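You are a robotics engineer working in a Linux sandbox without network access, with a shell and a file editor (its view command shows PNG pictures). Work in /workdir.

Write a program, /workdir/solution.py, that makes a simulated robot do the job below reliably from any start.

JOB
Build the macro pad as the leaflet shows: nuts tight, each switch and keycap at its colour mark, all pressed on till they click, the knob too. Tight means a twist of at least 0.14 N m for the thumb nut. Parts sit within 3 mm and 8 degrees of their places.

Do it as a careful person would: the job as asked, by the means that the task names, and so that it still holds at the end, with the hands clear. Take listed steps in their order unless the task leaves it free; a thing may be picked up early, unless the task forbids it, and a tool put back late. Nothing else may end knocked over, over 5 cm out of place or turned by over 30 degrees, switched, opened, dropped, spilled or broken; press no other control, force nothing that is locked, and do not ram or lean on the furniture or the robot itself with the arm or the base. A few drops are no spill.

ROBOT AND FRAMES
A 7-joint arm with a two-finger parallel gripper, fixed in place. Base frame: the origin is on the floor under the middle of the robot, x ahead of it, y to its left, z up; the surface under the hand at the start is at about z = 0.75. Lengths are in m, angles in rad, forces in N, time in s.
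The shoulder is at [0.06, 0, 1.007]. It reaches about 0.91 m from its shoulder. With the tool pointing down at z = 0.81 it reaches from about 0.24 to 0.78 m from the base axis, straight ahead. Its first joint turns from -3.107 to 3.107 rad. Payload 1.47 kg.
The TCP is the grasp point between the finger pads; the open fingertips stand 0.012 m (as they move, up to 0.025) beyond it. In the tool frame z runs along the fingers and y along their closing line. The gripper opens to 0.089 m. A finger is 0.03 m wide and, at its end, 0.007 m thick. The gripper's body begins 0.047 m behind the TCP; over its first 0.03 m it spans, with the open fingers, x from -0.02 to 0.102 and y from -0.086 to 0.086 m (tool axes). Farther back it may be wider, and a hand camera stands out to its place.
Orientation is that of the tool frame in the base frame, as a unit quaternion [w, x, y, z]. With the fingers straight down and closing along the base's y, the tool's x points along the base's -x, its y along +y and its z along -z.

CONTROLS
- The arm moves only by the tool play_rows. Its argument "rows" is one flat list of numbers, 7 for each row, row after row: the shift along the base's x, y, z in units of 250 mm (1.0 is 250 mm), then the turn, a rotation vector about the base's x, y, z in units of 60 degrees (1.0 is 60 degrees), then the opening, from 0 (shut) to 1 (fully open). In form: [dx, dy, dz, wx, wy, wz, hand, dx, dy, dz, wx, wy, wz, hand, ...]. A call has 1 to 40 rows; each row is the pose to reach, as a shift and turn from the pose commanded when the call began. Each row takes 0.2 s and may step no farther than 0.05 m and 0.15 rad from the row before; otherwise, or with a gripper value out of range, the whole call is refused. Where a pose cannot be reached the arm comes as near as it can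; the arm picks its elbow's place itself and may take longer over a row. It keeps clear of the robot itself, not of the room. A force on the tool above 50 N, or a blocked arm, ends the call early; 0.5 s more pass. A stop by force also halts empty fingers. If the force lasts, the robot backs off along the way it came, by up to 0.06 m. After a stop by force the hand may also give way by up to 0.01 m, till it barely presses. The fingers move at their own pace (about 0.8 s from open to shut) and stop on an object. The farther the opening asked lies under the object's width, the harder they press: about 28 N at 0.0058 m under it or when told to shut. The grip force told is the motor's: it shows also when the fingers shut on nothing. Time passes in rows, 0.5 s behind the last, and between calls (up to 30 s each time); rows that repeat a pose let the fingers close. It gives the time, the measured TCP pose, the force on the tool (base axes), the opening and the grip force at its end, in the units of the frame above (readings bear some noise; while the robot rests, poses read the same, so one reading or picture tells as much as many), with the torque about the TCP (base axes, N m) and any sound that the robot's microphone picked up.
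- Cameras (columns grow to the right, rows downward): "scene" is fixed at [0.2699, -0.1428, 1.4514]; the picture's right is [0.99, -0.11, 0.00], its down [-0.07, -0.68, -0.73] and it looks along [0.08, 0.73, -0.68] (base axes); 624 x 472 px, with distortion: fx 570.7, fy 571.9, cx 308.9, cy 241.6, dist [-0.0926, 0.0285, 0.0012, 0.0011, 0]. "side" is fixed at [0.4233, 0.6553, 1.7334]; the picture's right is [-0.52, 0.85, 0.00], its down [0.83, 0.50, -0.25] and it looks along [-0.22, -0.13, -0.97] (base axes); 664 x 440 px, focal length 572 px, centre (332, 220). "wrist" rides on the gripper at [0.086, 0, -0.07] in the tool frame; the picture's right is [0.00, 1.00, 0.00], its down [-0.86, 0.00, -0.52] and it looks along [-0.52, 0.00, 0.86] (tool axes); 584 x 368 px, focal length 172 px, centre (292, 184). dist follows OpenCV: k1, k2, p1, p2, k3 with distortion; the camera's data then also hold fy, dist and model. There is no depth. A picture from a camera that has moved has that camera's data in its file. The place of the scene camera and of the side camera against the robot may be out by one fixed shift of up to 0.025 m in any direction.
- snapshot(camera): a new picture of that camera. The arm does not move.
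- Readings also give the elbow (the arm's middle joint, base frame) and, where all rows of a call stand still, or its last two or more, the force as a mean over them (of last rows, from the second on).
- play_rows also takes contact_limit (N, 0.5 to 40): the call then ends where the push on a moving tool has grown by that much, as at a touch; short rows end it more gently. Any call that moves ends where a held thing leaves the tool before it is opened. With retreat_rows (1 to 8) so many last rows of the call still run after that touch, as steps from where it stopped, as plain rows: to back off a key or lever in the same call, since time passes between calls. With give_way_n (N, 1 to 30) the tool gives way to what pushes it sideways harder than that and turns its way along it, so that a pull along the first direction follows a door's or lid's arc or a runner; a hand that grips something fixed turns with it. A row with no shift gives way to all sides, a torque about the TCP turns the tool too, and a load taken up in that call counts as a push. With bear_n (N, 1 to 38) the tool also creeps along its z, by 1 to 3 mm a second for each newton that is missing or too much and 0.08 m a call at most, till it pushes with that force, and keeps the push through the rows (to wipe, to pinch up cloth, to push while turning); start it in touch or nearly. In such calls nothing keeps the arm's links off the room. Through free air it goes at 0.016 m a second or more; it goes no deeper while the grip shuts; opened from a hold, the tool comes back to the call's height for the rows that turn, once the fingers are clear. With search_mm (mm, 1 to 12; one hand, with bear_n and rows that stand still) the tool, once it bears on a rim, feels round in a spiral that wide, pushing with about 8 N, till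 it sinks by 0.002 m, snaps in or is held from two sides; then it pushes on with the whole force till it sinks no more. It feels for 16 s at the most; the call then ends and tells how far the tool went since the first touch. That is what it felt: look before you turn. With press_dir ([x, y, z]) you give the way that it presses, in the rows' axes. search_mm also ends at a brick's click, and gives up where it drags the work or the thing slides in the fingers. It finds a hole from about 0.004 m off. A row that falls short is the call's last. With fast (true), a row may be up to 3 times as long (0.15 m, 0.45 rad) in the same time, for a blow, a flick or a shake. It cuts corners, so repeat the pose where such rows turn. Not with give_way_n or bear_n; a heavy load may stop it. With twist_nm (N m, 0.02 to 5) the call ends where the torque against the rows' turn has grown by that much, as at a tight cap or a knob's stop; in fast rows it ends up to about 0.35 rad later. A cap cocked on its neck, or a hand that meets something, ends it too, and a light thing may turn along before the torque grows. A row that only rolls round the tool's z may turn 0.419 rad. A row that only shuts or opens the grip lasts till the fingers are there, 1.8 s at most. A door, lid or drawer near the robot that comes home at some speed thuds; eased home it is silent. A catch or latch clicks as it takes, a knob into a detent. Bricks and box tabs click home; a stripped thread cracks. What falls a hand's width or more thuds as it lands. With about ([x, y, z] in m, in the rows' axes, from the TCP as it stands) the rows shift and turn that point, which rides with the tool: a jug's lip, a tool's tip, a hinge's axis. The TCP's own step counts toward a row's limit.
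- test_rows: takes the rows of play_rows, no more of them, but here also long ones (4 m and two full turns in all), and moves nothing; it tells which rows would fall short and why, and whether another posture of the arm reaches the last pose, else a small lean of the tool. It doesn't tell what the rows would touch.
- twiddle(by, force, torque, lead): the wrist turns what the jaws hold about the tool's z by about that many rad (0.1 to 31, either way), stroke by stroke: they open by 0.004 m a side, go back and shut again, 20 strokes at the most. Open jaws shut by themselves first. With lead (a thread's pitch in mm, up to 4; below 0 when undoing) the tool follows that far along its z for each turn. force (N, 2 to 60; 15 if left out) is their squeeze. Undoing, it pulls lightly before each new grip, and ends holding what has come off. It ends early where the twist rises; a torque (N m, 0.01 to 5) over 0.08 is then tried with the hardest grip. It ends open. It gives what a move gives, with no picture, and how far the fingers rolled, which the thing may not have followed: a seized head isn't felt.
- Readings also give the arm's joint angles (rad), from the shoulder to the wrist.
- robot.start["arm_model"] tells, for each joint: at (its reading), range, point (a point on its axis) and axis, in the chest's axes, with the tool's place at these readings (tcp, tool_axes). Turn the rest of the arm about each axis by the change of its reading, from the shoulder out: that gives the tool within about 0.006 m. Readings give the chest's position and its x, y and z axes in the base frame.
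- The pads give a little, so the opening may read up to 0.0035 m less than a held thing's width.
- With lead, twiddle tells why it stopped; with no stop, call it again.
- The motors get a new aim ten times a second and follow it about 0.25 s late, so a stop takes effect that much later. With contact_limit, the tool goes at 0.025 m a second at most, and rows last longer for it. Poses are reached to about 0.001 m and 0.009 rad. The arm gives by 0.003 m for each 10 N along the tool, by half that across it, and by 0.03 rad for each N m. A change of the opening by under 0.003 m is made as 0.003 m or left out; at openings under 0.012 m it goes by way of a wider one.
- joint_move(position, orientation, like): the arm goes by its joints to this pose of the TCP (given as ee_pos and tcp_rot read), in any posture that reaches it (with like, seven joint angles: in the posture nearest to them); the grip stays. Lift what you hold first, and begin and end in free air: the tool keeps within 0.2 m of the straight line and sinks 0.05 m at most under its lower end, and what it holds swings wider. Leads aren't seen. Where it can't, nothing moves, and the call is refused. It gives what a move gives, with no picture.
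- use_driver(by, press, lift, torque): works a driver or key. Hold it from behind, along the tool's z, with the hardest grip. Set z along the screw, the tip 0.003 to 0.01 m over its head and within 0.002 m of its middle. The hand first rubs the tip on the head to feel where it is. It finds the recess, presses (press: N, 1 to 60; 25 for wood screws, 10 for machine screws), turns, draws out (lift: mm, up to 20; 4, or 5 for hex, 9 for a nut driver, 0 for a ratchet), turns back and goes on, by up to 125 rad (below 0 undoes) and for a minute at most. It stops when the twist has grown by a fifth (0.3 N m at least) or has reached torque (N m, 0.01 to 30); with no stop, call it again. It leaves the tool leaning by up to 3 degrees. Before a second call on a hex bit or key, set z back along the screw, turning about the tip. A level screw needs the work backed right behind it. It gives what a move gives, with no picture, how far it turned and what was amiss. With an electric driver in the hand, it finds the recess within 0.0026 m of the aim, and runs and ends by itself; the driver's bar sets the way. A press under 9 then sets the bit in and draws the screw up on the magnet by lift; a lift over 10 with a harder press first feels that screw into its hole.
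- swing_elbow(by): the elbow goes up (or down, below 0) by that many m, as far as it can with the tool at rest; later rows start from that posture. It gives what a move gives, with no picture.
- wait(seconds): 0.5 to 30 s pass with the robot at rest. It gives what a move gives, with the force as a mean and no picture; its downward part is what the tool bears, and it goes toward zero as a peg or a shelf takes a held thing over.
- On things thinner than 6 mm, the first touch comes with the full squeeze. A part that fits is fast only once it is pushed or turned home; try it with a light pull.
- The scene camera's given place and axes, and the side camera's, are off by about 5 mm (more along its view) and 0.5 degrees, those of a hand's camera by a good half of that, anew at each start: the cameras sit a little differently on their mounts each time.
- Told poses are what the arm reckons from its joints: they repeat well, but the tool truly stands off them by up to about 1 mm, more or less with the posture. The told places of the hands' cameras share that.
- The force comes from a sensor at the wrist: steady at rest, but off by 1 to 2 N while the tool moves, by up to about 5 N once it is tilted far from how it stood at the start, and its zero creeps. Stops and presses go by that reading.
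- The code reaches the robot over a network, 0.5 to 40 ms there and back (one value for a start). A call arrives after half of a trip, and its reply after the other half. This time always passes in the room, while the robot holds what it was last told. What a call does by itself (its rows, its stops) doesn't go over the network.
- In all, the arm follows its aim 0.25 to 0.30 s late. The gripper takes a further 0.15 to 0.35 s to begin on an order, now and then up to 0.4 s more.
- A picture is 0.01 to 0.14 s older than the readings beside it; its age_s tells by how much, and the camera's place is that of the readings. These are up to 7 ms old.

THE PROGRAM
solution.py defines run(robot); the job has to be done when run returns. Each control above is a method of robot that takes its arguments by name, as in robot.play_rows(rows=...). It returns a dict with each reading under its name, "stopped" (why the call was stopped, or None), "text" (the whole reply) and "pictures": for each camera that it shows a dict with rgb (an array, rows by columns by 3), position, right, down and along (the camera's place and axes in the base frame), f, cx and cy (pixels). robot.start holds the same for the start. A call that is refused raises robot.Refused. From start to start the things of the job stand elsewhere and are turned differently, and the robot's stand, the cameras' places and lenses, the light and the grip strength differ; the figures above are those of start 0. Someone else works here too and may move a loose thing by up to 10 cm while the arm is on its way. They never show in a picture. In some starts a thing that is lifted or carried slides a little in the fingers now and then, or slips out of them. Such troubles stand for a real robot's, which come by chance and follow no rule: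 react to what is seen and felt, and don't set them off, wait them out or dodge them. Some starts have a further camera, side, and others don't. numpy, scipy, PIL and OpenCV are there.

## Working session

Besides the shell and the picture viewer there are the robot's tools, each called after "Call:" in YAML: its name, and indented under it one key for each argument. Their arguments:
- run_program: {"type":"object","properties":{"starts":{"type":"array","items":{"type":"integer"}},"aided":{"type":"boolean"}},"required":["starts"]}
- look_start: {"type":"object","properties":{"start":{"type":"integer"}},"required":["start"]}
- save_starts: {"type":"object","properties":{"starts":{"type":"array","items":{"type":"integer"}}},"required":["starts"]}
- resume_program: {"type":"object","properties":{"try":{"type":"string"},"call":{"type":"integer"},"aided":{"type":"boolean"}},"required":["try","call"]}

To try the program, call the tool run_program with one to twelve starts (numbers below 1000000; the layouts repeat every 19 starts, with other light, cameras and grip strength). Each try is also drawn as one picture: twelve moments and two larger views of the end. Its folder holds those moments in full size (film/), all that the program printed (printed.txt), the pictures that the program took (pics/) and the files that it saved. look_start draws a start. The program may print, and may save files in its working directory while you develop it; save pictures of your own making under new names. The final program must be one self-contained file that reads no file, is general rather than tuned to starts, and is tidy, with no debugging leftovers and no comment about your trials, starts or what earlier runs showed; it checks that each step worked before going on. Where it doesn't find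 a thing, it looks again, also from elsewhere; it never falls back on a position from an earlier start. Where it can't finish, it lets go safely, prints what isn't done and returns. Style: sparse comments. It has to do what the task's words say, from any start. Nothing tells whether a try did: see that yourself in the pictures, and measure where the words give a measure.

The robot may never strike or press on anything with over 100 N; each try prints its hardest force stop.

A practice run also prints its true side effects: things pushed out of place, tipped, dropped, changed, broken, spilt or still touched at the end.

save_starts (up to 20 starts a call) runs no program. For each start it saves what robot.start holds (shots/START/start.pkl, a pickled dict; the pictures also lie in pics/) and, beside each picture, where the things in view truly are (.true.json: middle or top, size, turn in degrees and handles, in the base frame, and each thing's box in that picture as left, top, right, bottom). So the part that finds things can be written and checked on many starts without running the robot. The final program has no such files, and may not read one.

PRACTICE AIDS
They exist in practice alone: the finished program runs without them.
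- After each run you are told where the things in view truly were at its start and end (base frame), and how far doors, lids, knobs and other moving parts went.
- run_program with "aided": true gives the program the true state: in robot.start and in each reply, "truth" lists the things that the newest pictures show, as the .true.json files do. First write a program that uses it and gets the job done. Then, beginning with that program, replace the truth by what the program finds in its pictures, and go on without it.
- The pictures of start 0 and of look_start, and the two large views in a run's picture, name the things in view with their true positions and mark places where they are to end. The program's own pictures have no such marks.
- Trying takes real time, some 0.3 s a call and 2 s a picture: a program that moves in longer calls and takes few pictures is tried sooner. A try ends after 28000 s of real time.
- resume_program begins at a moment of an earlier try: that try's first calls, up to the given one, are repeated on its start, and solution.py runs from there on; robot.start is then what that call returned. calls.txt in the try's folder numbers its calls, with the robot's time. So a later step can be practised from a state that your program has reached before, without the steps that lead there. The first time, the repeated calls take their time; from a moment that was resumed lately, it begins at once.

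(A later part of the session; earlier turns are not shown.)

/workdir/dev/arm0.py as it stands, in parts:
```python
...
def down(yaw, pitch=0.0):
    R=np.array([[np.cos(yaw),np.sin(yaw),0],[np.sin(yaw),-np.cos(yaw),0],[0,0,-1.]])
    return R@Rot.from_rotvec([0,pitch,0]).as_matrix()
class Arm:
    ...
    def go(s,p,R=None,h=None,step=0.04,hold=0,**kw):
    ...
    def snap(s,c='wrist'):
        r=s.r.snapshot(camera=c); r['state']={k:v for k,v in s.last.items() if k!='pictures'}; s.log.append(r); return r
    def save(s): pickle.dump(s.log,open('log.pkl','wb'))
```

Call:
run_program:
  starts: [12]

```text
start 12: the program ran to its end; ended at 35 s after 52 calls; force stops 0; side effects: none; picture: runs/003_start12/film.png
truly, at the start (base frame, m): circuit board middle [0.269, 0.615, 0.773], turned -45.0 degrees; spacer frame middle [0.15, 0.52, 0.766], turned 142.0 degrees; switch plate middle [0.215, 0.569, 0.765], turned -45.0 degrees; thumb nut middle [0.583, 0.299, 0.761], turned 148.0 degrees; thumb nut middle [0.677, 0.298, 0.76], turned 150.0 degrees; red key switch middle [0.428, 0.32, 0.764], turned -132.0 degrees; orange key switch middle [0.336, 0.442, 0.764], turned -45.0 degrees; yellow key switch middle [0.513, 0.265, 0.764], turned -45.0 degrees; green key switch middle [0.373, 0.456, 0.764], turned 52.0 degrees; blue key switch middle [0.501, 0.298, 0.764], turned 65.0 degrees; purple key switch middle [0.372, 0.375, 0.764], turned 125.0 degrees; red keycap middle [0.322, 0.357, 0.761], turned -45.0 degrees; orange keycap middle [0.438, 0.241, 0.761], turned 100.0 degrees; yellow keycap middle [0.302, 0.302, 0.761], turned 3.0 degrees; green keycap middle [0.481, 0.218, 0.761], turned -139.0 degrees; blue keycap middle [0.243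, 0.396, 0.761], turned 168.0 degrees
truly, at the end (base frame, m): circuit board middle [0.269, 0.615, 0.773], turned -45.0 degrees; spacer frame middle [0.15, 0.52, 0.766], turned 142.0 degrees; switch plate middle [0.215, 0.569, 0.765], turned -45.0 degrees; thumb nut middle [0.583, 0.299, 0.761], turned 148.0 degrees; thumb nut middle [0.677, 0.298, 0.76], turned 150.0 degrees; red key switch middle [0.428, 0.32, 0.764], turned -132.0 degrees; orange key switch middle [0.336, 0.442, 0.764], turned -45.0 degrees; yellow key switch middle [0.513, 0.265, 0.764], turned -45.0 degrees; green key switch middle [0.373, 0.456, 0.764], turned 52.0 degrees; blue key switch middle [0.501, 0.298, 0.764], turned 65.0 degrees; purple key switch middle [0.372, 0.375, 0.764], turned 125.0 degrees; red keycap middle [0.322, 0.357, 0.761], turned -45.0 degrees; orange keycap middle [0.438, 0.241, 0.761], turned 100.0 degrees; yellow keycap middle [0.302, 0.302, 0.761], turned 3.0 degrees; green keycap middle [0.481, 0.218, 0.761], turned -139.0 degrees; blue keycap middle [0.243, 0.396, 0.761], turned 168.0 degrees
 e [ 0.   0.3 -0.3] [-0.001 -0.002 -0.   ] None [-0.1, 0.0, 0.1] o 0.0889 0.0 t 12.7
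[1.258, 0.518, -0.068, 1.862, 0.045, 0.764, -1.19]
go 2 e [ 0.5  0.  -0.3] [-0.001 -0.002  0.001] None [-0.1, 0.1, 0.0] o 0.0889 0.0 t 13.8
[1.363, 0.609, -0.068, 1.71, 0.051, 0.826, -1.086]
go 2 e [ 0.6  0.1 -0.3] [ 0.    -0.004 -0.   ] None [0.2, 0.1, 0.0] o 0.0889 0.1 t 14.8
[1.419, 0.438, -0.052, 1.993, 0.03, 0.71, -1.007]
go 3 e [ 0.3 -0.3 -0.2] [ 0.002 -0.001  0.001] None [-0.2, 0.2, 0.1] o 0.0889 0.0 t 16.0
[1.272, 0.298, -0.077, 2.19, 0.038, 0.651, -1.189]
go 4 e [-0.1 -0.  -0.1] [-0.001 -0.002 -0.   ] None [0.0, 0.1, 0.0] o 0.0889 0.1 t 18.2
[1.11, 0.66, -0.108, 1.611, 0.084, 0.876, -1.386]
go 2 e [-0.4 -0.6  0.5] [ 0.  0. -0.] None [-0.2, -0.1, -0.2] o 0.0889 0.1 t 19.1
[1.028, 0.62, -0.143, 1.681, 0.112, 0.85, -1.518]
go 2 e [-0.3  0.2  0.1] [-0.001 -0.002 -0.   ] None [-0.1, 0.0, 0.0] o 0.0889 0.1 t 20.9
[0.902, 0.609, -0.15, 1.7, 0.113, 0.84, -1.655]
go 3 e [-0.3  0.4 -0.2] [-0.001 -0.002 -0.   ] None [0.0, 0.2, 0.1] o 0.0889 0.1 t 22.9
[0.761, 0.642, -0.185, 1.649, 0.143, 0.862, -1.838]
go 3 e [-0.6 -0.   0. ] [0.    0.    0.001] None [-0.3, 0.0, -0.1] o 0.0889 0.0 t 24.0
[0.592, 0.709, -0.185, 1.503, 0.148, 0.942, -1.995]
go 2 e [-0.4 -0.3 -0.1] [-0.001 -0.002 -0.   ] None [-0.1, 0.0, -0.1] o 0.0889 0.0 t 25.1
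[0.583, 0.476, -0.199, 1.892, 0.127, 0.784, -2.04]
go 3 e [-0.3 -0.3  0.4] [-0.002 -0.004 -0.   ] None [0.2, 0.1, 0.0] o 0.0889 0.0 t 26.3
[0.763, 0.414, -0.192, 2.023, 0.112, 0.714, -1.854]
go 2 e [ 0.1 -0.4  0. ] [-0.003 -0.003 -0.   ] None [-0.1, -0.5, 0.3] o 0.0889 0.2 t 27.3
[0.862, 0.386, -0.155, 2.063, 0.084, 0.698, -1.7]
go 2 e [ 0.9 -0.7 -0.4] [-0.003 -0.003 -0.   ] None [0.4, -0.1, 0.1] o 0.0889 0.0 t 28.3
[0.958, 0.384, -0.113, 2.063, 0.059, 0.698, -1.548]
go 2 e [ 0.1 -0.3 -0.5] [-0.003 -0.003 -0.   ] None [-0.1, 0.4, -0.1] o 0.0889 0.1 t 29.2
[1.075, 0.403, -0.115, 2.033, 0.065, 0.71, -1.435]
go 3 e [-0.1  0.1 -0.5] [ 0.002 -0.001 -0.   ] None [-0.1, 0.0, 0.2] o 0.0889 0.0 t 30.4
[0.995, 0.197, -0.134, 2.342, 0.045, 0.602, -1.529]
go 4 e [0.3 0.6 0. ] [ 0.002 -0.001  0.001] None [0.3, 0.6, -0.2] o 0.0889 0.0 t 31.8
[0.764, 0.232, -0.215, 2.295, 0.084, 0.621, -1.871]
go 4 e [ 0.1  0.5 -0.2] [0.    0.    0.001] None [0.2, 0.7, -0.2] o 0.0889 0.0 t 33.2
[0.55, 0.421, -0.288, 1.988, 0.171, 0.756, -2.199]
go 8 e [ 0.6 -0.6 -0.4] [-0.003 -0.001 -0.   ] None [-0.4, -0.1, 0.1] o 0.0889 0.1 t 35.3
[0.927, 0.374, -0.176, 1.759, 0.072, 1.018, -1.63]
```

```bash
cd /workdir; cat > dev/mont.py <<'EOF'
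import sys,pickle,numpy as np,cv2
def pics(path):
    L=pickle.load(open(path,'rb'))
    return [list(r['pictures'].values())[0] for r in L]
def mont(ims,out,cols=3,scale=1.0,labels=None):
    ims=[cv2.resize(np.ascontiguousarray(i),None,fx=scale,fy=scale,interpolation=cv2.INTER_CUBIC) for i in ims]
    h=max(i.shape[0] for i in ims); w=max(i.shape[1] for i in ims)
    rows=(len(ims)+cols-1)//cols
    M=np.zeros((rows*h,cols*w,3),np.uint8)
    for k,i in enumerate(ims):
        if i.ndim==2: i=np.dstack([i]*3)
        i=i.copy()
        if labels: cv2.putText(i,str(labels[k]),(3,14),0,0.5,(255,0,255),1)
        M[(k//cols)*h:(k//cols)*h+i.shape[0],(k%cols)*w:(k%cols)*w+i.shape[1]]=i
    cv2.imwrite(out,M[...,::-1])
if __name__=='__main__':
    P=pics(sys.argv[1]); ids=eval(sys.argv[2]); cols=int(sys.argv[3]); sc=float(sys.argv[4])
    crop=eval(sys.argv[5]) if len(sys.argv)>5 else (0,0,9999,9999)
    mont([P[i]['rgb'][crop[1]:crop[3],crop[0]:crop[2]] for i in ids],'/workdir/v/m.png',cols,sc,list(ids))
EOF
python3 dev/mont.py runs/003_start12/log.pkl "range(12)" 3 1
```

```text
(no output)
```

View /workdir/v/m.png

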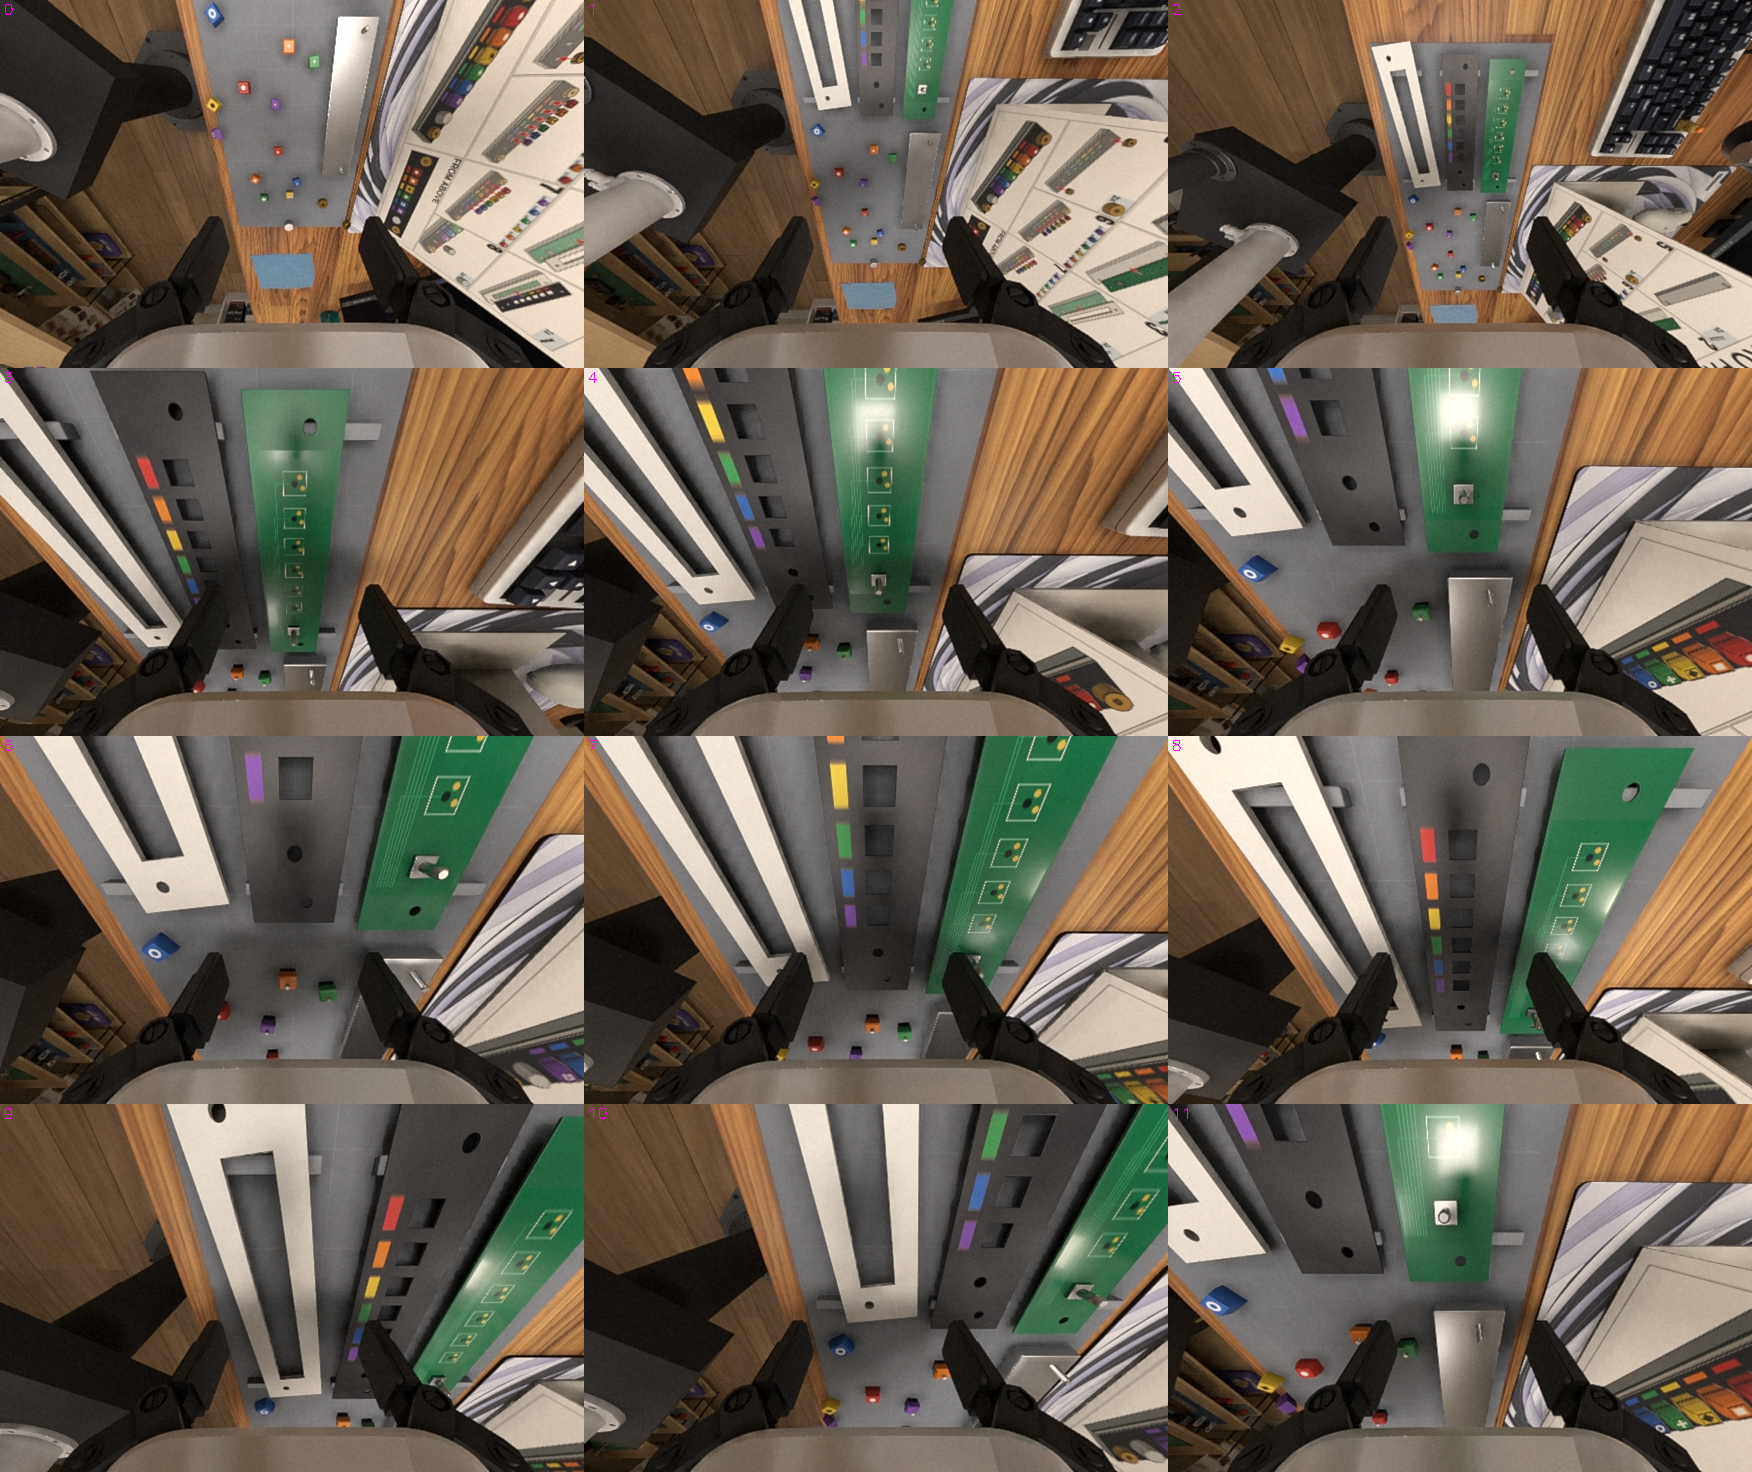

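```bash
cd /workdir; python3 dev/mont.py runs/003_start12/log.pkl "[12,13,14,15,16,17,18,19,20,21,22,23]" 3 1.3 "(60,0,524,300)"
```

```text
(no output)
```

View /workdir/v/m.png

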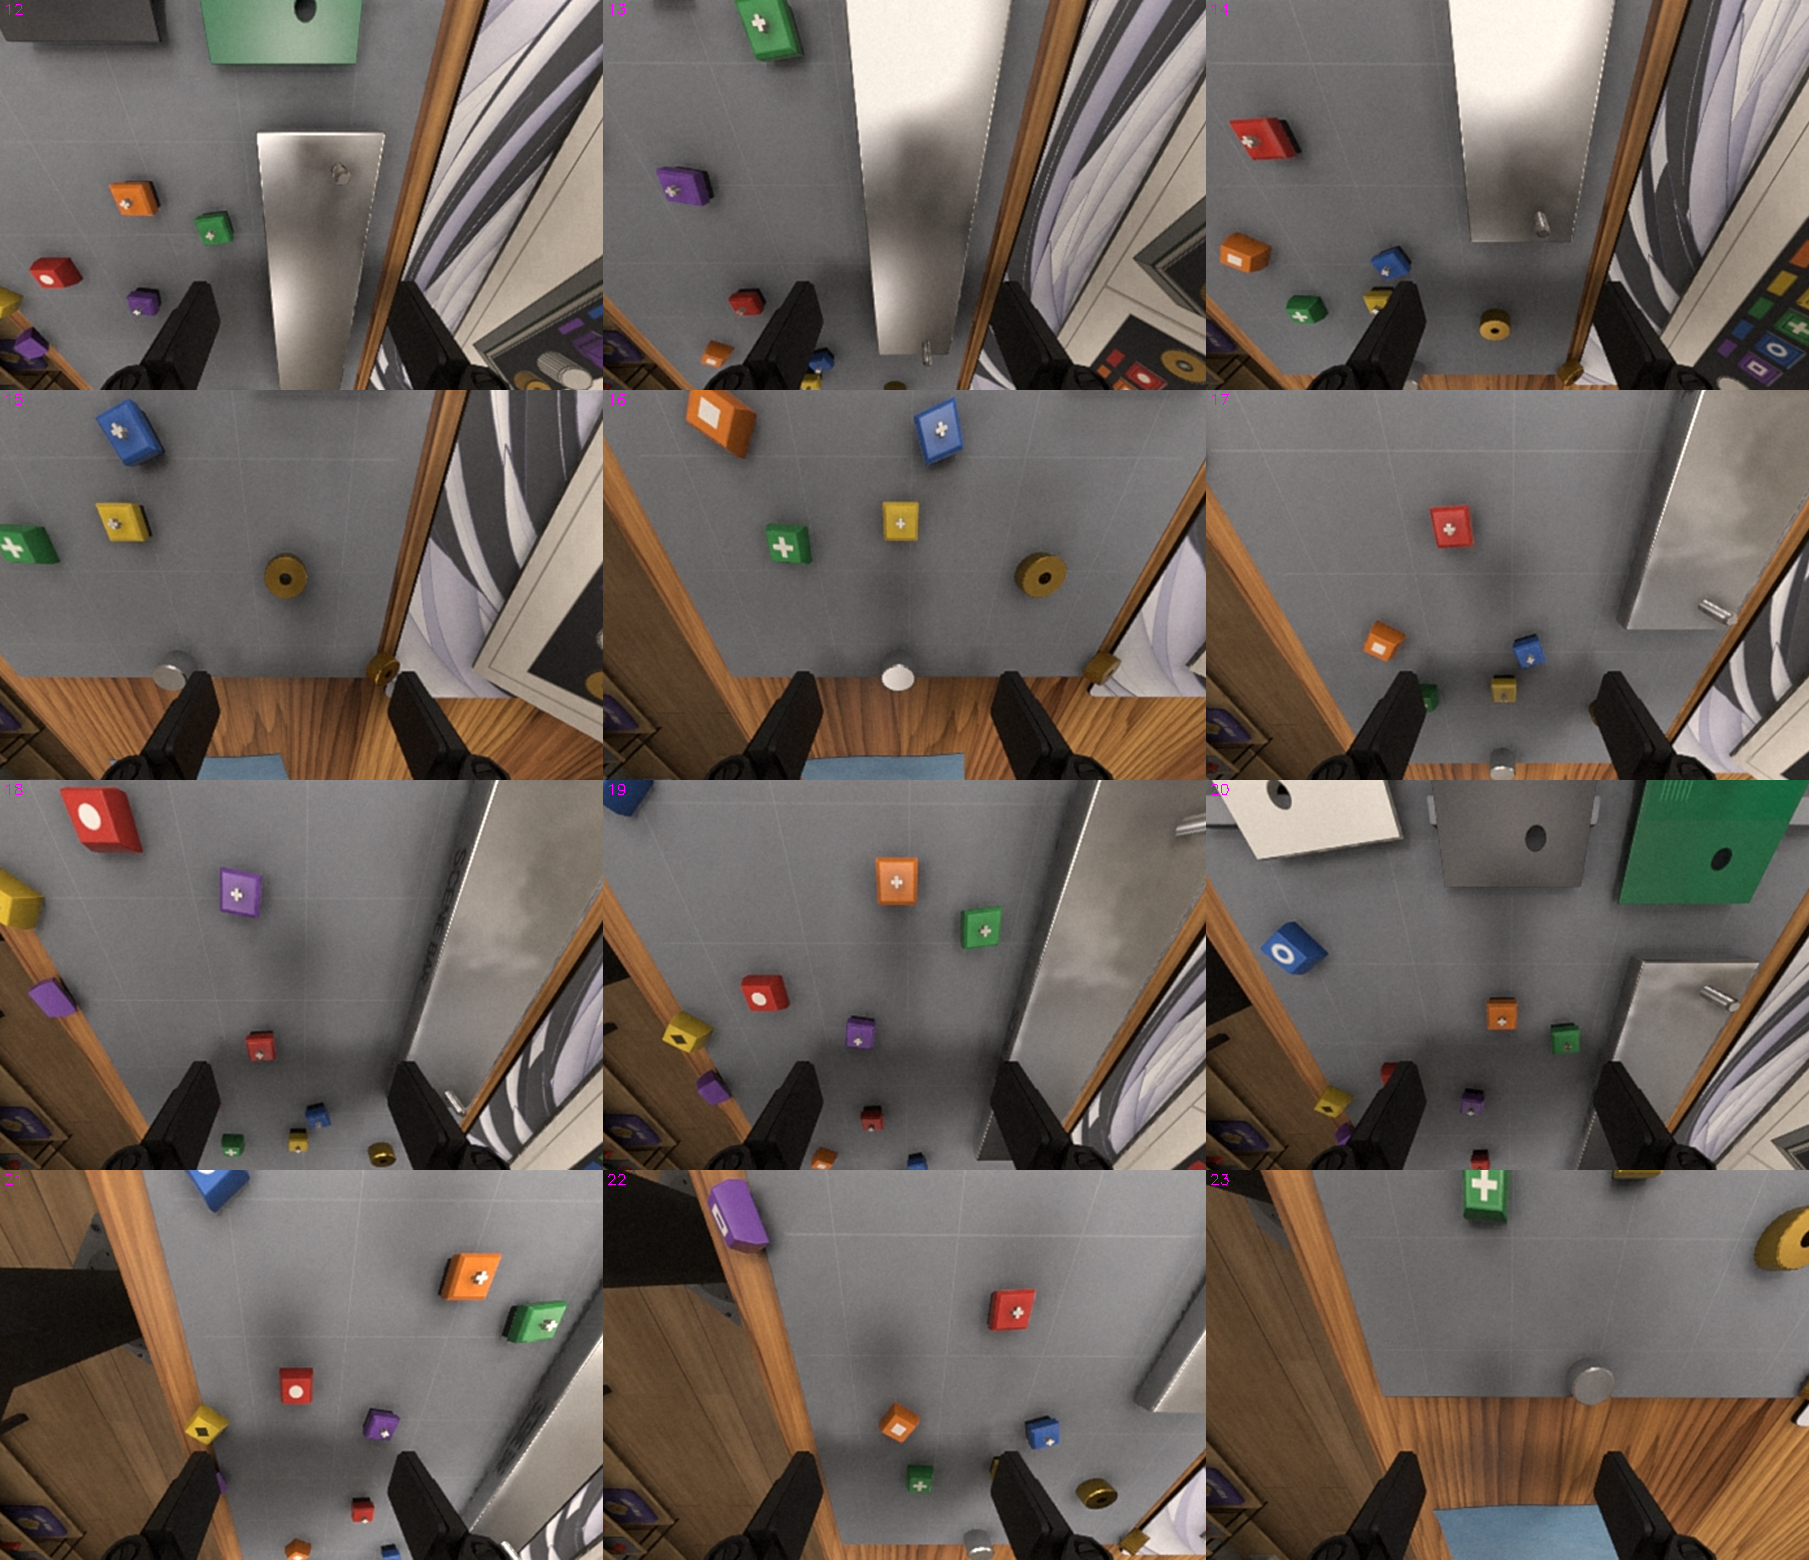

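```bash
cd /workdir; cat > solution.py <<'EOF'
import sys; sys.path.insert(0,'/workdir/dev')
from arm0 import *
def run(robot):
    sys.stdout=open('out.txt','w')
    a=Arm(robot)
    R=down(np.radians(135))
    u=np.array([.7071,-.7071,0]); v=np.array([.7071,.7071,0])
    c=np.array([0.215,0.569,0])
    def at(x,y,z): return c+u*x+v*y+[0,0,z]
    a.quiet=True
    a.go(at(0.25,-0.02,0.95),R)
    for yaw in [135,90,45,0,-45]:
        for z in (0.9,0.83):
            a.go(at(0.25,0.0,z),down(np.radians(yaw))); a.snap()
    for yaw in [-45,135]:
        a.go(at(0.25,0,0.88),down(np.radians(45)))
        for pit in (-0.45,0.3):
            a.go(at(0.25,0.0,0.88),down(np.radians(yaw),pit)); a.snap()
        for rol in (-0.35,0.35):
            a.go(at(0.25,-0.03,0.88),down(np.radians(yaw))@Rot.from_rotvec([rol,0,0]).as_matrix()); a.snap()
        for x in (0.0,0.12,0.38,0.5):
            a.go(at(x,0.0,0.86),down(np.radians(yaw))); a.snap()
    a.quiet=False
    a.go(at(0.287,0,0.80),R)
    for h in [1,0.85,0.7,0.6,0.5,0.4,0.3,0.2,0.1,0]:
        a.go(at(0.287,0,0.788),R,h=h); a.go(a.p,h=h); a.snap()
        r=a.go(at(0.287,0,0.76),R,contact_limit=2,step=0.002)
        print('TOUCH',h,r['opening'],r['ee_pos'],r['contact_force'])
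        r=robot.wait(seconds=0.5); print('   wait',r['ee_pos'],r['contact_force'])
        if h in (1,0.3):
            print(a.last['text'])
            for k in range(4):
                r=a.go(a.p+[0,0,-0.001],hold=2); print('   push',r['ee_pos'],r['contact_force'])
    a.go(at(0.287,0,0.85),R)
    a.save()
EOF
```

```text
(no output)
```

Call:
run_program:
  starts: [12]

```text
start 12: the program ran to its end; ended at 117 s after 115 calls; force stops 0; side effects: none; picture: runs/004_start12/film.png
truly, at the start (base frame, m): circuit board middle [0.269, 0.615, 0.773], turned -45.0 degrees; spacer frame middle [0.15, 0.52, 0.766], turned 142.0 degrees; switch plate middle [0.215, 0.569, 0.765], turned -45.0 degrees; thumb nut middle [0.583, 0.299, 0.761], turned 148.0 degrees; thumb nut middle [0.677, 0.298, 0.76], turned 150.0 degrees; red key switch middle [0.428, 0.32, 0.764], turned -132.0 degrees; orange key switch middle [0.336, 0.442, 0.764], turned -45.0 degrees; yellow key switch middle [0.513, 0.265, 0.764], turned -45.0 degrees; green key switch middle [0.373, 0.456, 0.764], turned 52.0 degrees; blue key switch middle [0.501, 0.298, 0.764], turned 65.0 degrees; purple key switch middle [0.372, 0.375, 0.764], turned 125.0 degrees; red keycap middle [0.322, 0.357, 0.761], turned -45.0 degrees; orange keycap middle [0.438, 0.241, 0.761], turned 100.0 degrees; yellow keycap middle [0.302, 0.302, 0.761], turned 3.0 degrees; green keycap middle [0.481, 0.218, 0.761], turned -139.0 degrees; blue keycap middle [0.243, 0.396, 0.761], turned 168.0 degrees
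truly, at the end (base frame, m): circuit board middle [0.269, 0.615, 0.773], turned -45.0 degrees; spacer frame middle [0.15, 0.52, 0.766], turned 142.0 degrees; switch plate middle [0.216, 0.569, 0.765], turned -45.0 degrees; thumb nut middle [0.583, 0.299, 0.761], turned 148.0 degrees; thumb nut middle [0.676, 0.298, 0.76], turned 148.0 degrees; red key switch middle [0.428, 0.32, 0.764], turned -132.0 degrees; orange key switch middle [0.336, 0.442, 0.764], turned -45.0 degrees; yellow key switch middle [0.513, 0.265, 0.764], turned -45.0 degrees; green key switch middle [0.373, 0.456, 0.764], turned 52.0 degrees; blue key switch middle [0.441, 0.351, 0.764], turned 85.0 degrees; purple key switch middle [0.372, 0.375, 0.764], turned 125.0 degrees; red keycap middle [0.322, 0.357, 0.761], turned -45.0 degrees; orange keycap middle [0.438, 0.241, 0.761], turned 100.0 degrees; yellow keycap middle [0.302, 0.302, 0.761], turned 3.0 degrees; green keycap middle [0.481, 0.218, 0.761], turned -139.0 degrees; blue keycap middle [0.243, 0.396, 0.761], turned 168.0 degrees
```

```bash
cd /workdir; cat runs/004_start12/out.txt | grep -v "^chest\|^elbow\|^joint" | cut -c1-220
```

```text
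go 6 e [ 0.8 -0.6 -0.4] [ 0.002 -0.001 -0.003] None [0.1, -0.1, -0.1] o 0.0889 0.1 t 56.1
go 1 e [ 0.3 -0.6 -0.7] [ 0.002 -0.001 -0.003] None [-0.2, 0.3, 0.0] o 0.0889 0.1 t 56.8
go 1 e [ 0.3 -0.8 -0.5] [ 0.002 -0.001 -0.003] None [0.1, -0.1, 0.0] o 0.0889 0.1 t 57.6
go 15 e [ 1.2 -0.8  8.4] [ 0.002 -0.001 -0.003] stopped in row 12: the force on the tool changed by as much as was asked; the commanded pose now lies on the row's line, as far along as the tool got [0.1, 0.0, 0.2] o 0.08
TOUCH 1 0.0889 [0.4191, 0.3653, 0.7684] [0.1, 0.0, 0.2]
   wait [0.4191, 0.3654, 0.7684] [-0.1, -0.2, 0.3]
time: 60.6
ee_pos: [0.4191, 0.3653, 0.7684]
tcp_rot: [0.0, 0.384, 0.923, 0.001]
contact_force: [0.1, 0.0, 0.2]
torque: [-0.01, 0.02, 0.0]
opening: 0.0889
gripper_force: 0.1
stopped in row 12: the force on the tool changed by as much as was asked; the commanded pose now lies on the row's line, as far along as the tool got
go 1 e [0.  0.1 0.7] [ 0.002 -0.001 -0.003] None [-0.2, -0.2, 1.9] o 0.0889 0.1 t 62.7
   push [0.4191, 0.3654, 0.7681] [-0.2, -0.2, 1.9]
go 1 e [0.1 0.1 1.5] [ 0.002 -0.001 -0.003] None [-1.0, -1.0, 4.3] o 0.0889 0.2 t 63.9
   push [0.4192, 0.3654, 0.7679] [-1.0, -1.0, 4.3]
go 1 e [0.1 0.  2.3] [ 0.     0.    -0.003] None [-1.5, -1.6, 6.3] o 0.0891 0.5 t 65.0
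   push [0.4192, 0.3653, 0.7677] [-1.5, -1.6, 6.3]
go 1 e [0.1 0.  3.3] [ 0.     0.    -0.003] None [-1.6, -1.7, 6.3] o 0.0891 0.4 t 66.2
   push [0.4192, 0.3653, 0.7677] [-1.6, -1.7, 6.3]
go 1 e [-0.4  0.1  0. ] [ 0.     0.    -0.003] None [-0.1, 0.0, -0.1] o 0.0759 0.0 t 67.5
go 1 e [-0.3  0.1 -0.1] [ 0.     0.    -0.003] None [-0.1, 0.0, -0.2] o 0.0759 0.1 t 68.2
go 15 e [ 0.1  0.6 13. ] [ 0.002 -0.001 -0.003] stopped in row 10: the force on the tool changed by as much as was asked; the commanded pose now lies on the row's line, as far along as the tool got [0.4, 0.3, 0.5] o 0.07
TOUCH 0.85 0.0759 [0.418, 0.3667, 0.773] [0.4, 0.3, 0.5]
   wait [0.4179, 0.3666, 0.7731] [-0.1, 0.1, 0.3]
go 1 e [-0.7 -0.2  0. ] [ 0.     0.    -0.003] None [0.0, 0.0, -0.1] o 0.062 0.0 t 73.0
go 1 e [-0.7 -0.2 -0.1] [ 0.     0.    -0.003] None [0.1, 0.0, -0.1] o 0.062 0.1 t 73.8
go 15 e [-0.  -0.2 16.8] [ 0.     0.    -0.003] stopped in row 8: the force on the tool changed by as much as was asked; the commanded pose now lies on the row's line, as far along as the tool got [-0.4, 0.0, 0.3] o 0.06
TOUCH 0.7 0.062 [0.4179, 0.3659, 0.7768] [-0.4, 0.0, 0.3]
   wait [0.418, 0.3659, 0.7769] [-0.5, 0.1, 0.5]
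go 1 e [-0.4 -0.4 -0.2] [ 0.     0.    -0.003] None [0.1, 0.2, -0.1] o 0.0528 0.1 t 78.3
go 1 e [-0.3 -0.4 -0.2] [ 0.     0.    -0.003] None [0.0, 0.2, -0.1] o 0.0528 0.0 t 79.0
go 15 e [-0.5 -0.2 18.5] [ 0.     0.    -0.003] stopped in row 7: the force on the tool changed by as much as was asked; the commanded pose now lies on the row's line, as far along as the tool got [0.0, 0.0, 0.3] o 0.052
TOUCH 0.6 0.0528 [0.4174, 0.3659, 0.7785] [0.0, 0.0, 0.3]
   wait [0.4174, 0.3659, 0.7785] [-0.1, -0.1, 0.2]
go 1 e [-0.3  0.1 -0.4] [ 0.     0.    -0.003] None [0.0, 0.1, -0.1] o 0.0449 0.1 t 83.3
go 1 e [-0.2  0.1 -0.4] [ 0.     0.    -0.003] None [0.0, 0.2, -0.2] o 0.0449 0.1 t 84.0
go 15 e [ 0.5  0.5 19.7] [ 0.     0.    -0.003] stopped in row 7: the force on the tool changed by as much as was asked; the commanded pose now lies on the row's line, as far along as the tool got [-0.2, -0.1, 0.9] o 0.0
TOUCH 0.5 0.0449 [0.4184, 0.3666, 0.7797] [-0.2, -0.1, 0.9]
   wait [0.4184, 0.3666, 0.7797] [-0.1, 0.1, 0.8]
go 1 e [-0.5 -0.2 -0.6] [ 0.002 -0.001 -0.003] None [0.0, 0.0, -0.1] o 0.0348 0.1 t 88.3
go 1 e [-0.5 -0.2 -0.6] [ 0.002 -0.001 -0.003] None [0.0, 0.0, -0.1] o 0.0348 0.1 t 89.0
go 15 e [-0.   0.4 20.8] [ 0.002 -0.001 -0.003] stopped in row 7: the force on the tool changed by as much as was asked; the commanded pose now lies on the row's line, as far along as the tool got [0.1, 0.2, 0.9] o 0.034
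TOUCH 0.4 0.0348 [0.4179, 0.3665, 0.7808] [0.1, 0.2, 0.9]
   wait [0.4179, 0.3665, 0.7808] [-0.1, 0.1, 0.8]
go 1 e [-0.2 -0.8 -0.2] [ 0.002 -0.001 -0.003] None [-0.1, 0.2, -0.1] o 0.0268 0.1 t 93.2
go 1 e [-0.2 -0.8 -0.3] [ 0.002 -0.001 -0.003] None [0.0, 0.1, 0.0] o 0.0268 0.0 t 94.0
go 15 e [-0.5 -1.1 21.1] [ 0.     0.    -0.003] stopped in row 6: the force on the tool changed by as much as was asked; the commanded pose now lies on the row's line, as far along as the tool got [-0.4, 0.0, 0.4] o 0.02
TOUCH 0.3 0.0268 [0.4174, 0.365, 0.7811] [-0.4, 0.0, 0.4]
   wait [0.4175, 0.3651, 0.7812] [0.0, 0.1, 0.2]
time: 95.7
ee_pos: [0.4174, 0.365, 0.7811]
tcp_rot: [0.0, 0.384, 0.923, 0.0]
contact_force: [-0.4, 0.0, 0.4]
torque: [-0.03, 0.0, 0.0]
opening: 0.0268
gripper_force: 0.1
stopped in row 6: the force on the tool changed by as much as was asked; the commanded pose now lies on the row's line, as far along as the tool got
go 1 e [0.3 0.2 0.9] [ 0.002 -0.001 -0.003] None [0.1, 0.2, 1.8] o 0.0268 0.0 t 97.9
   push [0.4177, 0.3652, 0.781] [0.1, 0.2, 1.8]
go 1 e [0.3 0.3 1.7] [ 0.002 -0.001 -0.003] None [-0.7, -0.7, 4.2] o 0.0268 0.2 t 99.0
   push [0.4177, 0.3653, 0.7808] [-0.7, -0.7, 4.2]
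go 1 e [0.5 0.7 2.6] [ 0.002 -0.001 -0.003] None [-1.1, -1.0, 6.3] o 0.0273 0.8 t 100.2
   push [0.4179, 0.3657, 0.7807] [-1.1, -1.0, 6.3]
go 1 e [0.5 0.7 3.6] [ 0.002 -0.001 -0.003] None [-1.1, -1.0, 6.3] o 0.0273 0.6 t 101.3
   push [0.4179, 0.3657, 0.7807] [-1.1, -1.0, 6.3]
go 1 e [-0.   0.   0.2] [ 0.002 -0.001 -0.003] None [0.0, 0.2, 0.0] o 0.0172 0.0 t 102.6
go 1 e [0.1 0.1 0.3] [ 0.002 -0.001 -0.003] None [-0.1, 0.1, 0.0] o 0.0172 0.1 t 103.4
go 15 e [ 0.1  0.3 21.2] [ 0.002 -0.001 -0.003] stopped in row 6: the force on the tool changed by as much as was asked; the commanded pose now lies on the row's line, as far along as the tool got [-0.1, -0.1, 0.2] o 0.0
TOUCH 0.2 0.0172 [0.418, 0.3664, 0.7812] [-0.1, -0.1, 0.2]
   wait [0.4181, 0.3664, 0.7813] [-0.1, 0.0, 0.1]
go 1 e [ 0.3  0.2 -0.3] [ 0.002 -0.001 -0.003] None [0.0, 0.1, 0.1] o 0.0088 0.1 t 107.4
go 1 e [ 0.3  0.2 -0.3] [ 0.002 -0.001 -0.003] None [0.0, 0.0, 0.0] o 0.0088 0.1 t 108.1
go 15 e [ 0.3  0.4 21. ] [ 0.002 -0.001 -0.003] stopped in row 6: the force on the tool changed by as much as was asked; the commanded pose now lies on the row's line, as far along as the tool got [0.1, 0.2, 0.9] o 0.008
TOUCH 0.1 0.0088 [0.4182, 0.3665, 0.781] [0.1, 0.2, 0.9]
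   wait [0.4182, 0.3665, 0.781] [0.0, 0.2, 0.9]
go 1 e [-1.  -0.4  0.4] [ 0.     0.    -0.003] None [0.1, 0.2, -0.2] o 0.0 22.9 t 112.2
go 1 e [-0.9 -0.4  0.3] [ 0.     0.    -0.003] None [0.0, 0.2, -0.1] o 0.0 21.9 t 113.0
go 15 e [-0.5  0.3 20.4] [ 0.     0.    -0.003] stopped in row 7: the force on the tool changed by as much as was asked; the commanded pose now lies on the row's line, as far along as the tool got [0.0, -0.3, 1.3] o 0.0 
TOUCH 0 0.0 [0.4174, 0.3664, 0.7804] [0.0, -0.3, 1.3]
   wait [0.4174, 0.3663, 0.7804] [0.0, -0.1, 1.0]
go 2 e [-0.5 -0.7  0.2] [ 0.002 -0.001 -0.003] None [0.0, 0.2, -0.1] o 0.0 22.3 t 117.0
```

```bash
cd /workdir; cat > dev/ba0.py <<'EOF'
import pickle,sys,numpy as np,cv2,time
from scipy.spatial.transform import Rotation as Rot
from scipy.optimize import least_squares
np.set_printoptions(precision=3,suppress=True,linewidth=150)
L=pickle.load(open(sys.argv[1],'rb'))
V=[]
for r in L[:26]:
    p=r['pictures']['wrist']
    R=np.array([p['right'],p['down'],p['along']]).T
    U,_,Wt=np.linalg.svd(R); R=U@Wt
    s=r['state']; q=s['tcp_rot']; Rt=Rot.from_quat([q[1],q[2],q[3],q[0]]).as_matrix()
    V.append(dict(im=p['rgb'],R=R,c=np.array(p['position']),f=p['f'],cx=p['cx'],cy=p['cy'],Rt=Rt,t=np.array(s['ee_pos'])))
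rel=np.array([v['Rt'].T@(v['c']-v['t']) for v in V]); print('cam in tool',rel.mean(0)*1000,rel.std(0)*1000)
Rr=Rot.from_matrix([v['Rt'].T@v['R'] for v in V]); print(Rr.mean().as_matrix(), (Rr*Rr.mean().inv()).as_rotvec().std(0))
def proj(v,X):
    d=(X-v['c'])@v['R']; return d[:,:2]/d[:,2:]*v['f']+[v['cx']-.5,v['cy']-.5],d[:,2]
def ray(v,uv):
    return np.c_[(uv-[v['cx']-.5,v['cy']-.5])/v['f'],np.ones(len(uv))]@v['R'].T
# ortho
res=0.0007; x0,y0,W,H=0.0,0.1,1100,1100
gx,gy=np.meshgrid(x0+res*np.arange(W),y0+res*np.arange(H)); G=np.c_[gx.ravel(),gy.ravel(),np.full(gx.size,0.753)]
sift=cv2.SIFT_create(contrastThreshold=0.015,enable_precise_upscale=True)
mask0=np.full((368,584),255,np.uint8); cv2.fillPoly(mask0,[np.array([[40,368],[190,208],[240,208],[240,315],[345,315],[345,208],[395,208],[545,368]])],0)
for v in V:
    uv,d=proj(v,G); uv[d<0.02]=-99
    m=uv.reshape(H,W,2).astype(np.float32)
    g=cv2.cvtColor(v['im'],cv2.COLOR_RGB2GRAY)
    o=cv2.remap(g,m,None,cv2.INTER_CUBIC); k=cv2.remap(mask0,m,None,cv2.INTER_NEAREST)
    k[(d.reshape(H,W)>0.33)]=0
    k=cv2.erode(k,np.ones((9,9)))
    kp,de=sift.detectAndCompute(o,k)
    xy=np.array([p.pt for p in kp]); v['X']=np.c_[x0+res*xy[:,0],y0+res*xy[:,1],np.full(len(xy),.753)]
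    v['uv']=proj(v,v['X'])[0]; v['de']=de; v['sz']=np.array([p.size for p in kp])
M=[]
bf=cv2.BFMatcher()
for i in range(len(V)):
    for j in range(i):
        a,b=V[i],V[j]
        for m,n in bf.knnMatch(a['de'],b['de'],k=2):
            if m.distance<0.7*n.distance and np.linalg.norm(a['X'][m.queryIdx]-b['X'][m.trainIdx])<0.03 and a['sz'][m.queryIdx]<12:
                M.append((i,j,*a['uv'][m.queryIdx],*b['uv'][m.trainIdx]))
M=np.array(M); print(len(M))
I=M[:,0].astype(int);J=M[:,1].astype(int)
Rs=np.array([v['R'] for v in V]); Cs=np.array([v['c'] for v in V])
def poses(x):
    R=Rs@Rot.from_rotvec(x[3:6]).as_matrix(); C=Cs+Rs@x[:3]
    if len(x)>10: C=C+x[10:].reshape(-1,3)
    return R,C
def resid(x,out=False):
    R,C=poses(x); f=171.8*(1+x[6])
    def rr(uv,K):
        n=(uv-[291.5+x[7]*100,183.5+x[8]*100])/f; n=n*(1+x[9]*(n**2).sum(1,keepdims=True))
        d=np.einsum('nij,nj->ni',R[K],np.c_[n,np.ones(len(n))]); return d/np.linalg.norm(d,axis=1,keepdims=True)
    a=rr(M[:,2:4],I); b=rr(M[:,4:6],J); t=C[J]-C[I]
    n=np.cross(a,b); e=(t*n).sum(1); s=np.sqrt((np.cross(t,a)**2).sum(1)+(np.cross(t,b)**2).sum(1))
    r=e/s*172
    if out:
        la=(np.cross(t,b)*n).sum(1)/(n*n).sum(1); return r,C[I]+a*la[:,None],np.linalg.norm(n,axis=1)
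    return r
for free,per in (([0,1,2,3,4,5],0),([0,1,2,3,4,5,6,7,8,9],0),([0,1,2,3,4,5],1)):
    def full(y):
        x=np.zeros(10); x[free]=y[:len(free)]; return np.r_[x,y[len(free):]]
    def fun(y): return np.r_[resid(full(y)),y[len(free):]*300]
    s=least_squares(fun,np.zeros(len(free)+per*3*len(V)),loss='cauchy',f_scale=0.3,x_scale=0.001)
    x=full(s.x); r,X,par=resid(x,True); print('dt tool mm',Rr.mean().as_matrix()@x[:3]*1000,'rot deg',np.degrees(x[3:6]),x[6:10],'med',np.median(abs(r)))
    ok=(abs(r)<.4)&(par>0.4); h,b=np.histogram(X[ok,2],bins=np.arange(0.746,0.762,0.0005)); print(h)
    if per: print(x[10:].reshape(-1,3).T*1000)
EOF
time python3 dev/ba0.py runs/004_start12/log.pkl
```

```text
cam in tool [ 86.296  -0.004 -69.129] [0.347 0.421 0.168]
[[-0.001 -0.856 -0.517]
 [ 1.    -0.001 -0.   ]
 [-0.    -0.517  0.856]] [0.001 0.001 0.001]
5043
dt tool mm [ 0.345 -1.845  0.667] rot deg [0.013 0.273 0.002] [0. 0. 0. 0.] med 0.2756739518247382
[  8   7   9  16  18  25  34  28  40  29  39  58 102 108  75  68  51  39  26  27  16  11  10   7   4   6   5   3   4   4   5   1]
dt tool mm [ 0.633 -2.222  0.063] rot deg [-0.064  0.243  0.027] [ 0.004 -0.004  0.003  0.   ] med 0.26853304136247774
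[  4   7   9  18  26  26  29  27  39  20  42  62 109 100  86  64  52  38  27  32  11   9  12   9   4   4   4   2   4   5   4   1]
dt tool mm [-0.159 -1.826  1.047] rot deg [ 0.084  0.284 -0.034] [0. 0. 0. 0.] med 0.18327075013826177
[  3   5  12  10  22  31  37  26  41  36  45  67 101 157 125  74  39  34  25  27   8   9   6  14   7   4   3   2   5   5   4   2]
[[-0.047  0.112 -0.059 -0.442 -0.147 -0.156 -0.281  0.011 -0.248 -0.04  -0.399  0.511 -0.035 -0.22   0.094  0.208  0.126  0.032 -0.037 -0.448 -0.128
   0.703  0.975  0.294 -0.087  0.336]
 [-0.129 -0.159 -0.002  0.672  0.136  0.109 -0.127  0.489 -0.026  0.592 -0.059 -0.482 -0.047 -0.201  0.11  -0.1   -0.375 -0.405  0.108 -0.071  0.404
   0.705 -0.276  0.057  0.034 -0.576]
 [-0.27  -0.204 -0.139  0.108  0.176  0.122 -0.053  0.341  0.103  0.563  0.054 -0.028 -0.001 -0.177 -0.18   0.139  0.372  0.179 -0.122 -0.534 -0.305
   0.856 -0.315 -0.306 -0.057  0.033]]
real	0m18.527s
user	0m25.106s
sys	0m1.249s
```

```bash
cd /workdir; python3 - <<'EOF'
import pickle,numpy as np
from scipy.spatial.transform import Rotation as Rot
np.set_printoptions(precision=2,suppress=True,linewidth=150)
L=pickle.load(open('runs/004_start12/log.pkl','rb'))
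for r in L[:36:2]:
    p=r['pictures']['wrist']; R=np.array([p['right'],p['down'],p['along']]).T
    s=r['state']
    print(R.T@(np.array(s['ee_pos'])-p['position'])*1000,p['age_s'],s['joint angles'])
print(L[0]['taken'],L[0]['text'])
EOF
```

```text
[ -0.26  38.21 103.86] 0.025 [1.044, 0.218, -0.187, 1.976, 0.045, 0.953, -1.518]
[  0.12  38.41 104.01] 0.018 [1.148, 0.22, -0.298, 1.983, 0.082, 0.946, -0.761]
[  0.34  38.41 103.92] 0.049 [1.255, 0.229, -0.41, 1.979, 0.108, 0.949, 0.009]
[  0.32  38.2  103.93] 0.03 [1.363, 0.241, -0.529, 1.977, 0.15, 0.955, 0.759]
[  0.75  37.97 103.64] 0.044 [1.489, 0.265, -0.663, 1.974, 0.195, 0.96, 1.515]
[  0.53  38.54 103.87] 0.038 [1.152, 0.314, -0.496, 1.972, 0.696, 1.063, 1.061]
[  0.51  37.72 103.9 ] 0.018 [1.337, 0.476, -0.567, 1.71, 0.251, 1.389, 1.47]
[  0.58  37.98 103.65] 0.022 [1.635, 0.543, -0.398, 1.662, 0.239, 0.988, 1.943]
[  0.36  38.02 103.43] 0.031 [1.176, 0.344, -0.6, 1.993, 0.248, 0.876, 1.229]
[ -0.35  38.22 104.26] 0.031 [1.18, 0.326, -0.155, 1.913, -0.445, 1.065, -1.079]
[ -0.05  37.85 103.6 ] 0.044 [0.908, -0.009, -0.033, 2.459, -0.073, 0.344, -1.415]
[ -0.42  38.05 103.83] 0.025 [1.286, 0.508, 0.023, 1.667, -0.016, 0.965, -1.037]
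[ -0.23  38.14 104.05] 0.044 [0.792, 0.293, -0.187, 2.0, 0.073, 0.853, -1.787]
[ -0.32  37.86 104.17] 0.029 [0.915, 0.405, -0.122, 2.075, 0.079, 0.665, -1.613]
[ -0.14  38.17 104.03] 0.048 [0.899, 0.403, -0.105, 2.073, 0.066, 0.667, -1.602]
[ -0.04  37.99 104.04] 0.032 [0.89, 0.405, -0.094, 2.073, 0.061, 0.667, -1.599]
[ -0.21  38.15 103.86] 0.023 [0.88, 0.403, -0.087, 2.077, 0.056, 0.663, -1.597]
[ -0.36  38.32 104.1 ] 0.037 [0.873, 0.405, -0.079, 2.072, 0.051, 0.665, -1.592]
 taken
```

```bash
cd /workdir; cat > dev/vw.py <<'EOF'
import pickle,numpy as np,cv2
from scipy.spatial.transform import Rotation as Rot
np.set_printoptions(precision=3,suppress=True,linewidth=150)
MOUNT=np.array([[0,-0.8556,-0.5176],[1,0,0],[0,-0.5176,0.8556]])
def load(path,dt=(0,0,0),dr=(0,0,0)):
    V=[]
    for r in pickle.load(open(path,'rb')):
        if 'wrist' not in r['pictures']: continue
        p=r['pictures']['wrist']
        R=np.array([p['right'],p['down'],p['along']]).T
        U,_,Wt=np.linalg.svd(R); R=U@Wt
        V.append(dict(im=p['rgb'],R=R@Rot.from_rotvec(np.radians(dr)).as_matrix(),c=np.array(p['position'])+R@MOUNT.T@np.array(dt)/1000,f=p['f'],cx=p['cx'],cy=p['cy'],state=r.get('state')))
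    return V
def proj(v,X):
    d=(X-v['c'])@v['R']; return d[:,:2]/d[:,2:]*v['f']+[v['cx']-.5,v['cy']-.5],d[:,2]
def ortho(v,o,ex,ey,xr,yr,res,grid=True):
    xs=np.arange(xr[0],xr[1],res); ys=np.arange(yr[1],yr[0],-res)
    gx,gy=np.meshgrid(xs,ys); G=np.array(o)+gx.reshape(-1,1)*ex+gy.reshape(-1,1)*ey
    uv,d=proj(v,G); uv[d<0.01]=-99
    im=cv2.remap(v['im'],uv.reshape(len(ys),len(xs),2).astype(np.float32),None,cv2.INTER_CUBIC)
    if grid:
        for x in np.arange(np.ceil(xr[0]*100),xr[1]*100):
            c=int(round((x/100-xr[0])/res)); im[:6,c:c+1]=(255,0,255); im[::8,c:c+1]=(255,0,255); cv2.putText(im,str(int(x*10)),(c+2,14),0,0.35,(255,255,0))
        for y in np.arange(np.ceil(yr[0]*100),yr[1]*100):
            c=int(round((yr[1]-y/100)/res)); im[c:c+1,::8]=(255,0,255); cv2.putText(im,str(int(y*10)),(2,c-2),0,0.35,(255,255,0))
    return im
EOF
python3 - <<'EOF'
import sys; sys.path.insert(0,'/workdir/dev')
from vw import *; from mont import mont
V=load('runs/003_start12/log.pkl',(0.1,-1.83,0.9),(0.05,0.28,-0.02))
u=np.array([.7071,-.7071,0]); v=np.array([.7071,.7071,0])
ims=[]
def two(a,b,o,u=u,v=v):
    A=ortho(V[a],o,u,v,(-.125,.125),(-.033,.033),0.00014); B=ortho(V[b],o,u,v,(-.125,.125),(-.033,.033),0.00014)
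    n=A.shape[1]*55//100; A[:,n:]=B[:,n:]; return A
ims.append(two(8,6,(0.215,0.569,0.766)))
ims.append(two(3,5,(0.269,0.615,0.766)))
a=np.radians(142-180); ims.append(two(9,10,(0.15,0.52,0.768),np.array([np.cos(a),np.sin(a),0]),np.array([-np.sin(a),np.cos(a),0])))
mont(ims,'v/m.png',1)
EOF
```

```text
(no output)
```

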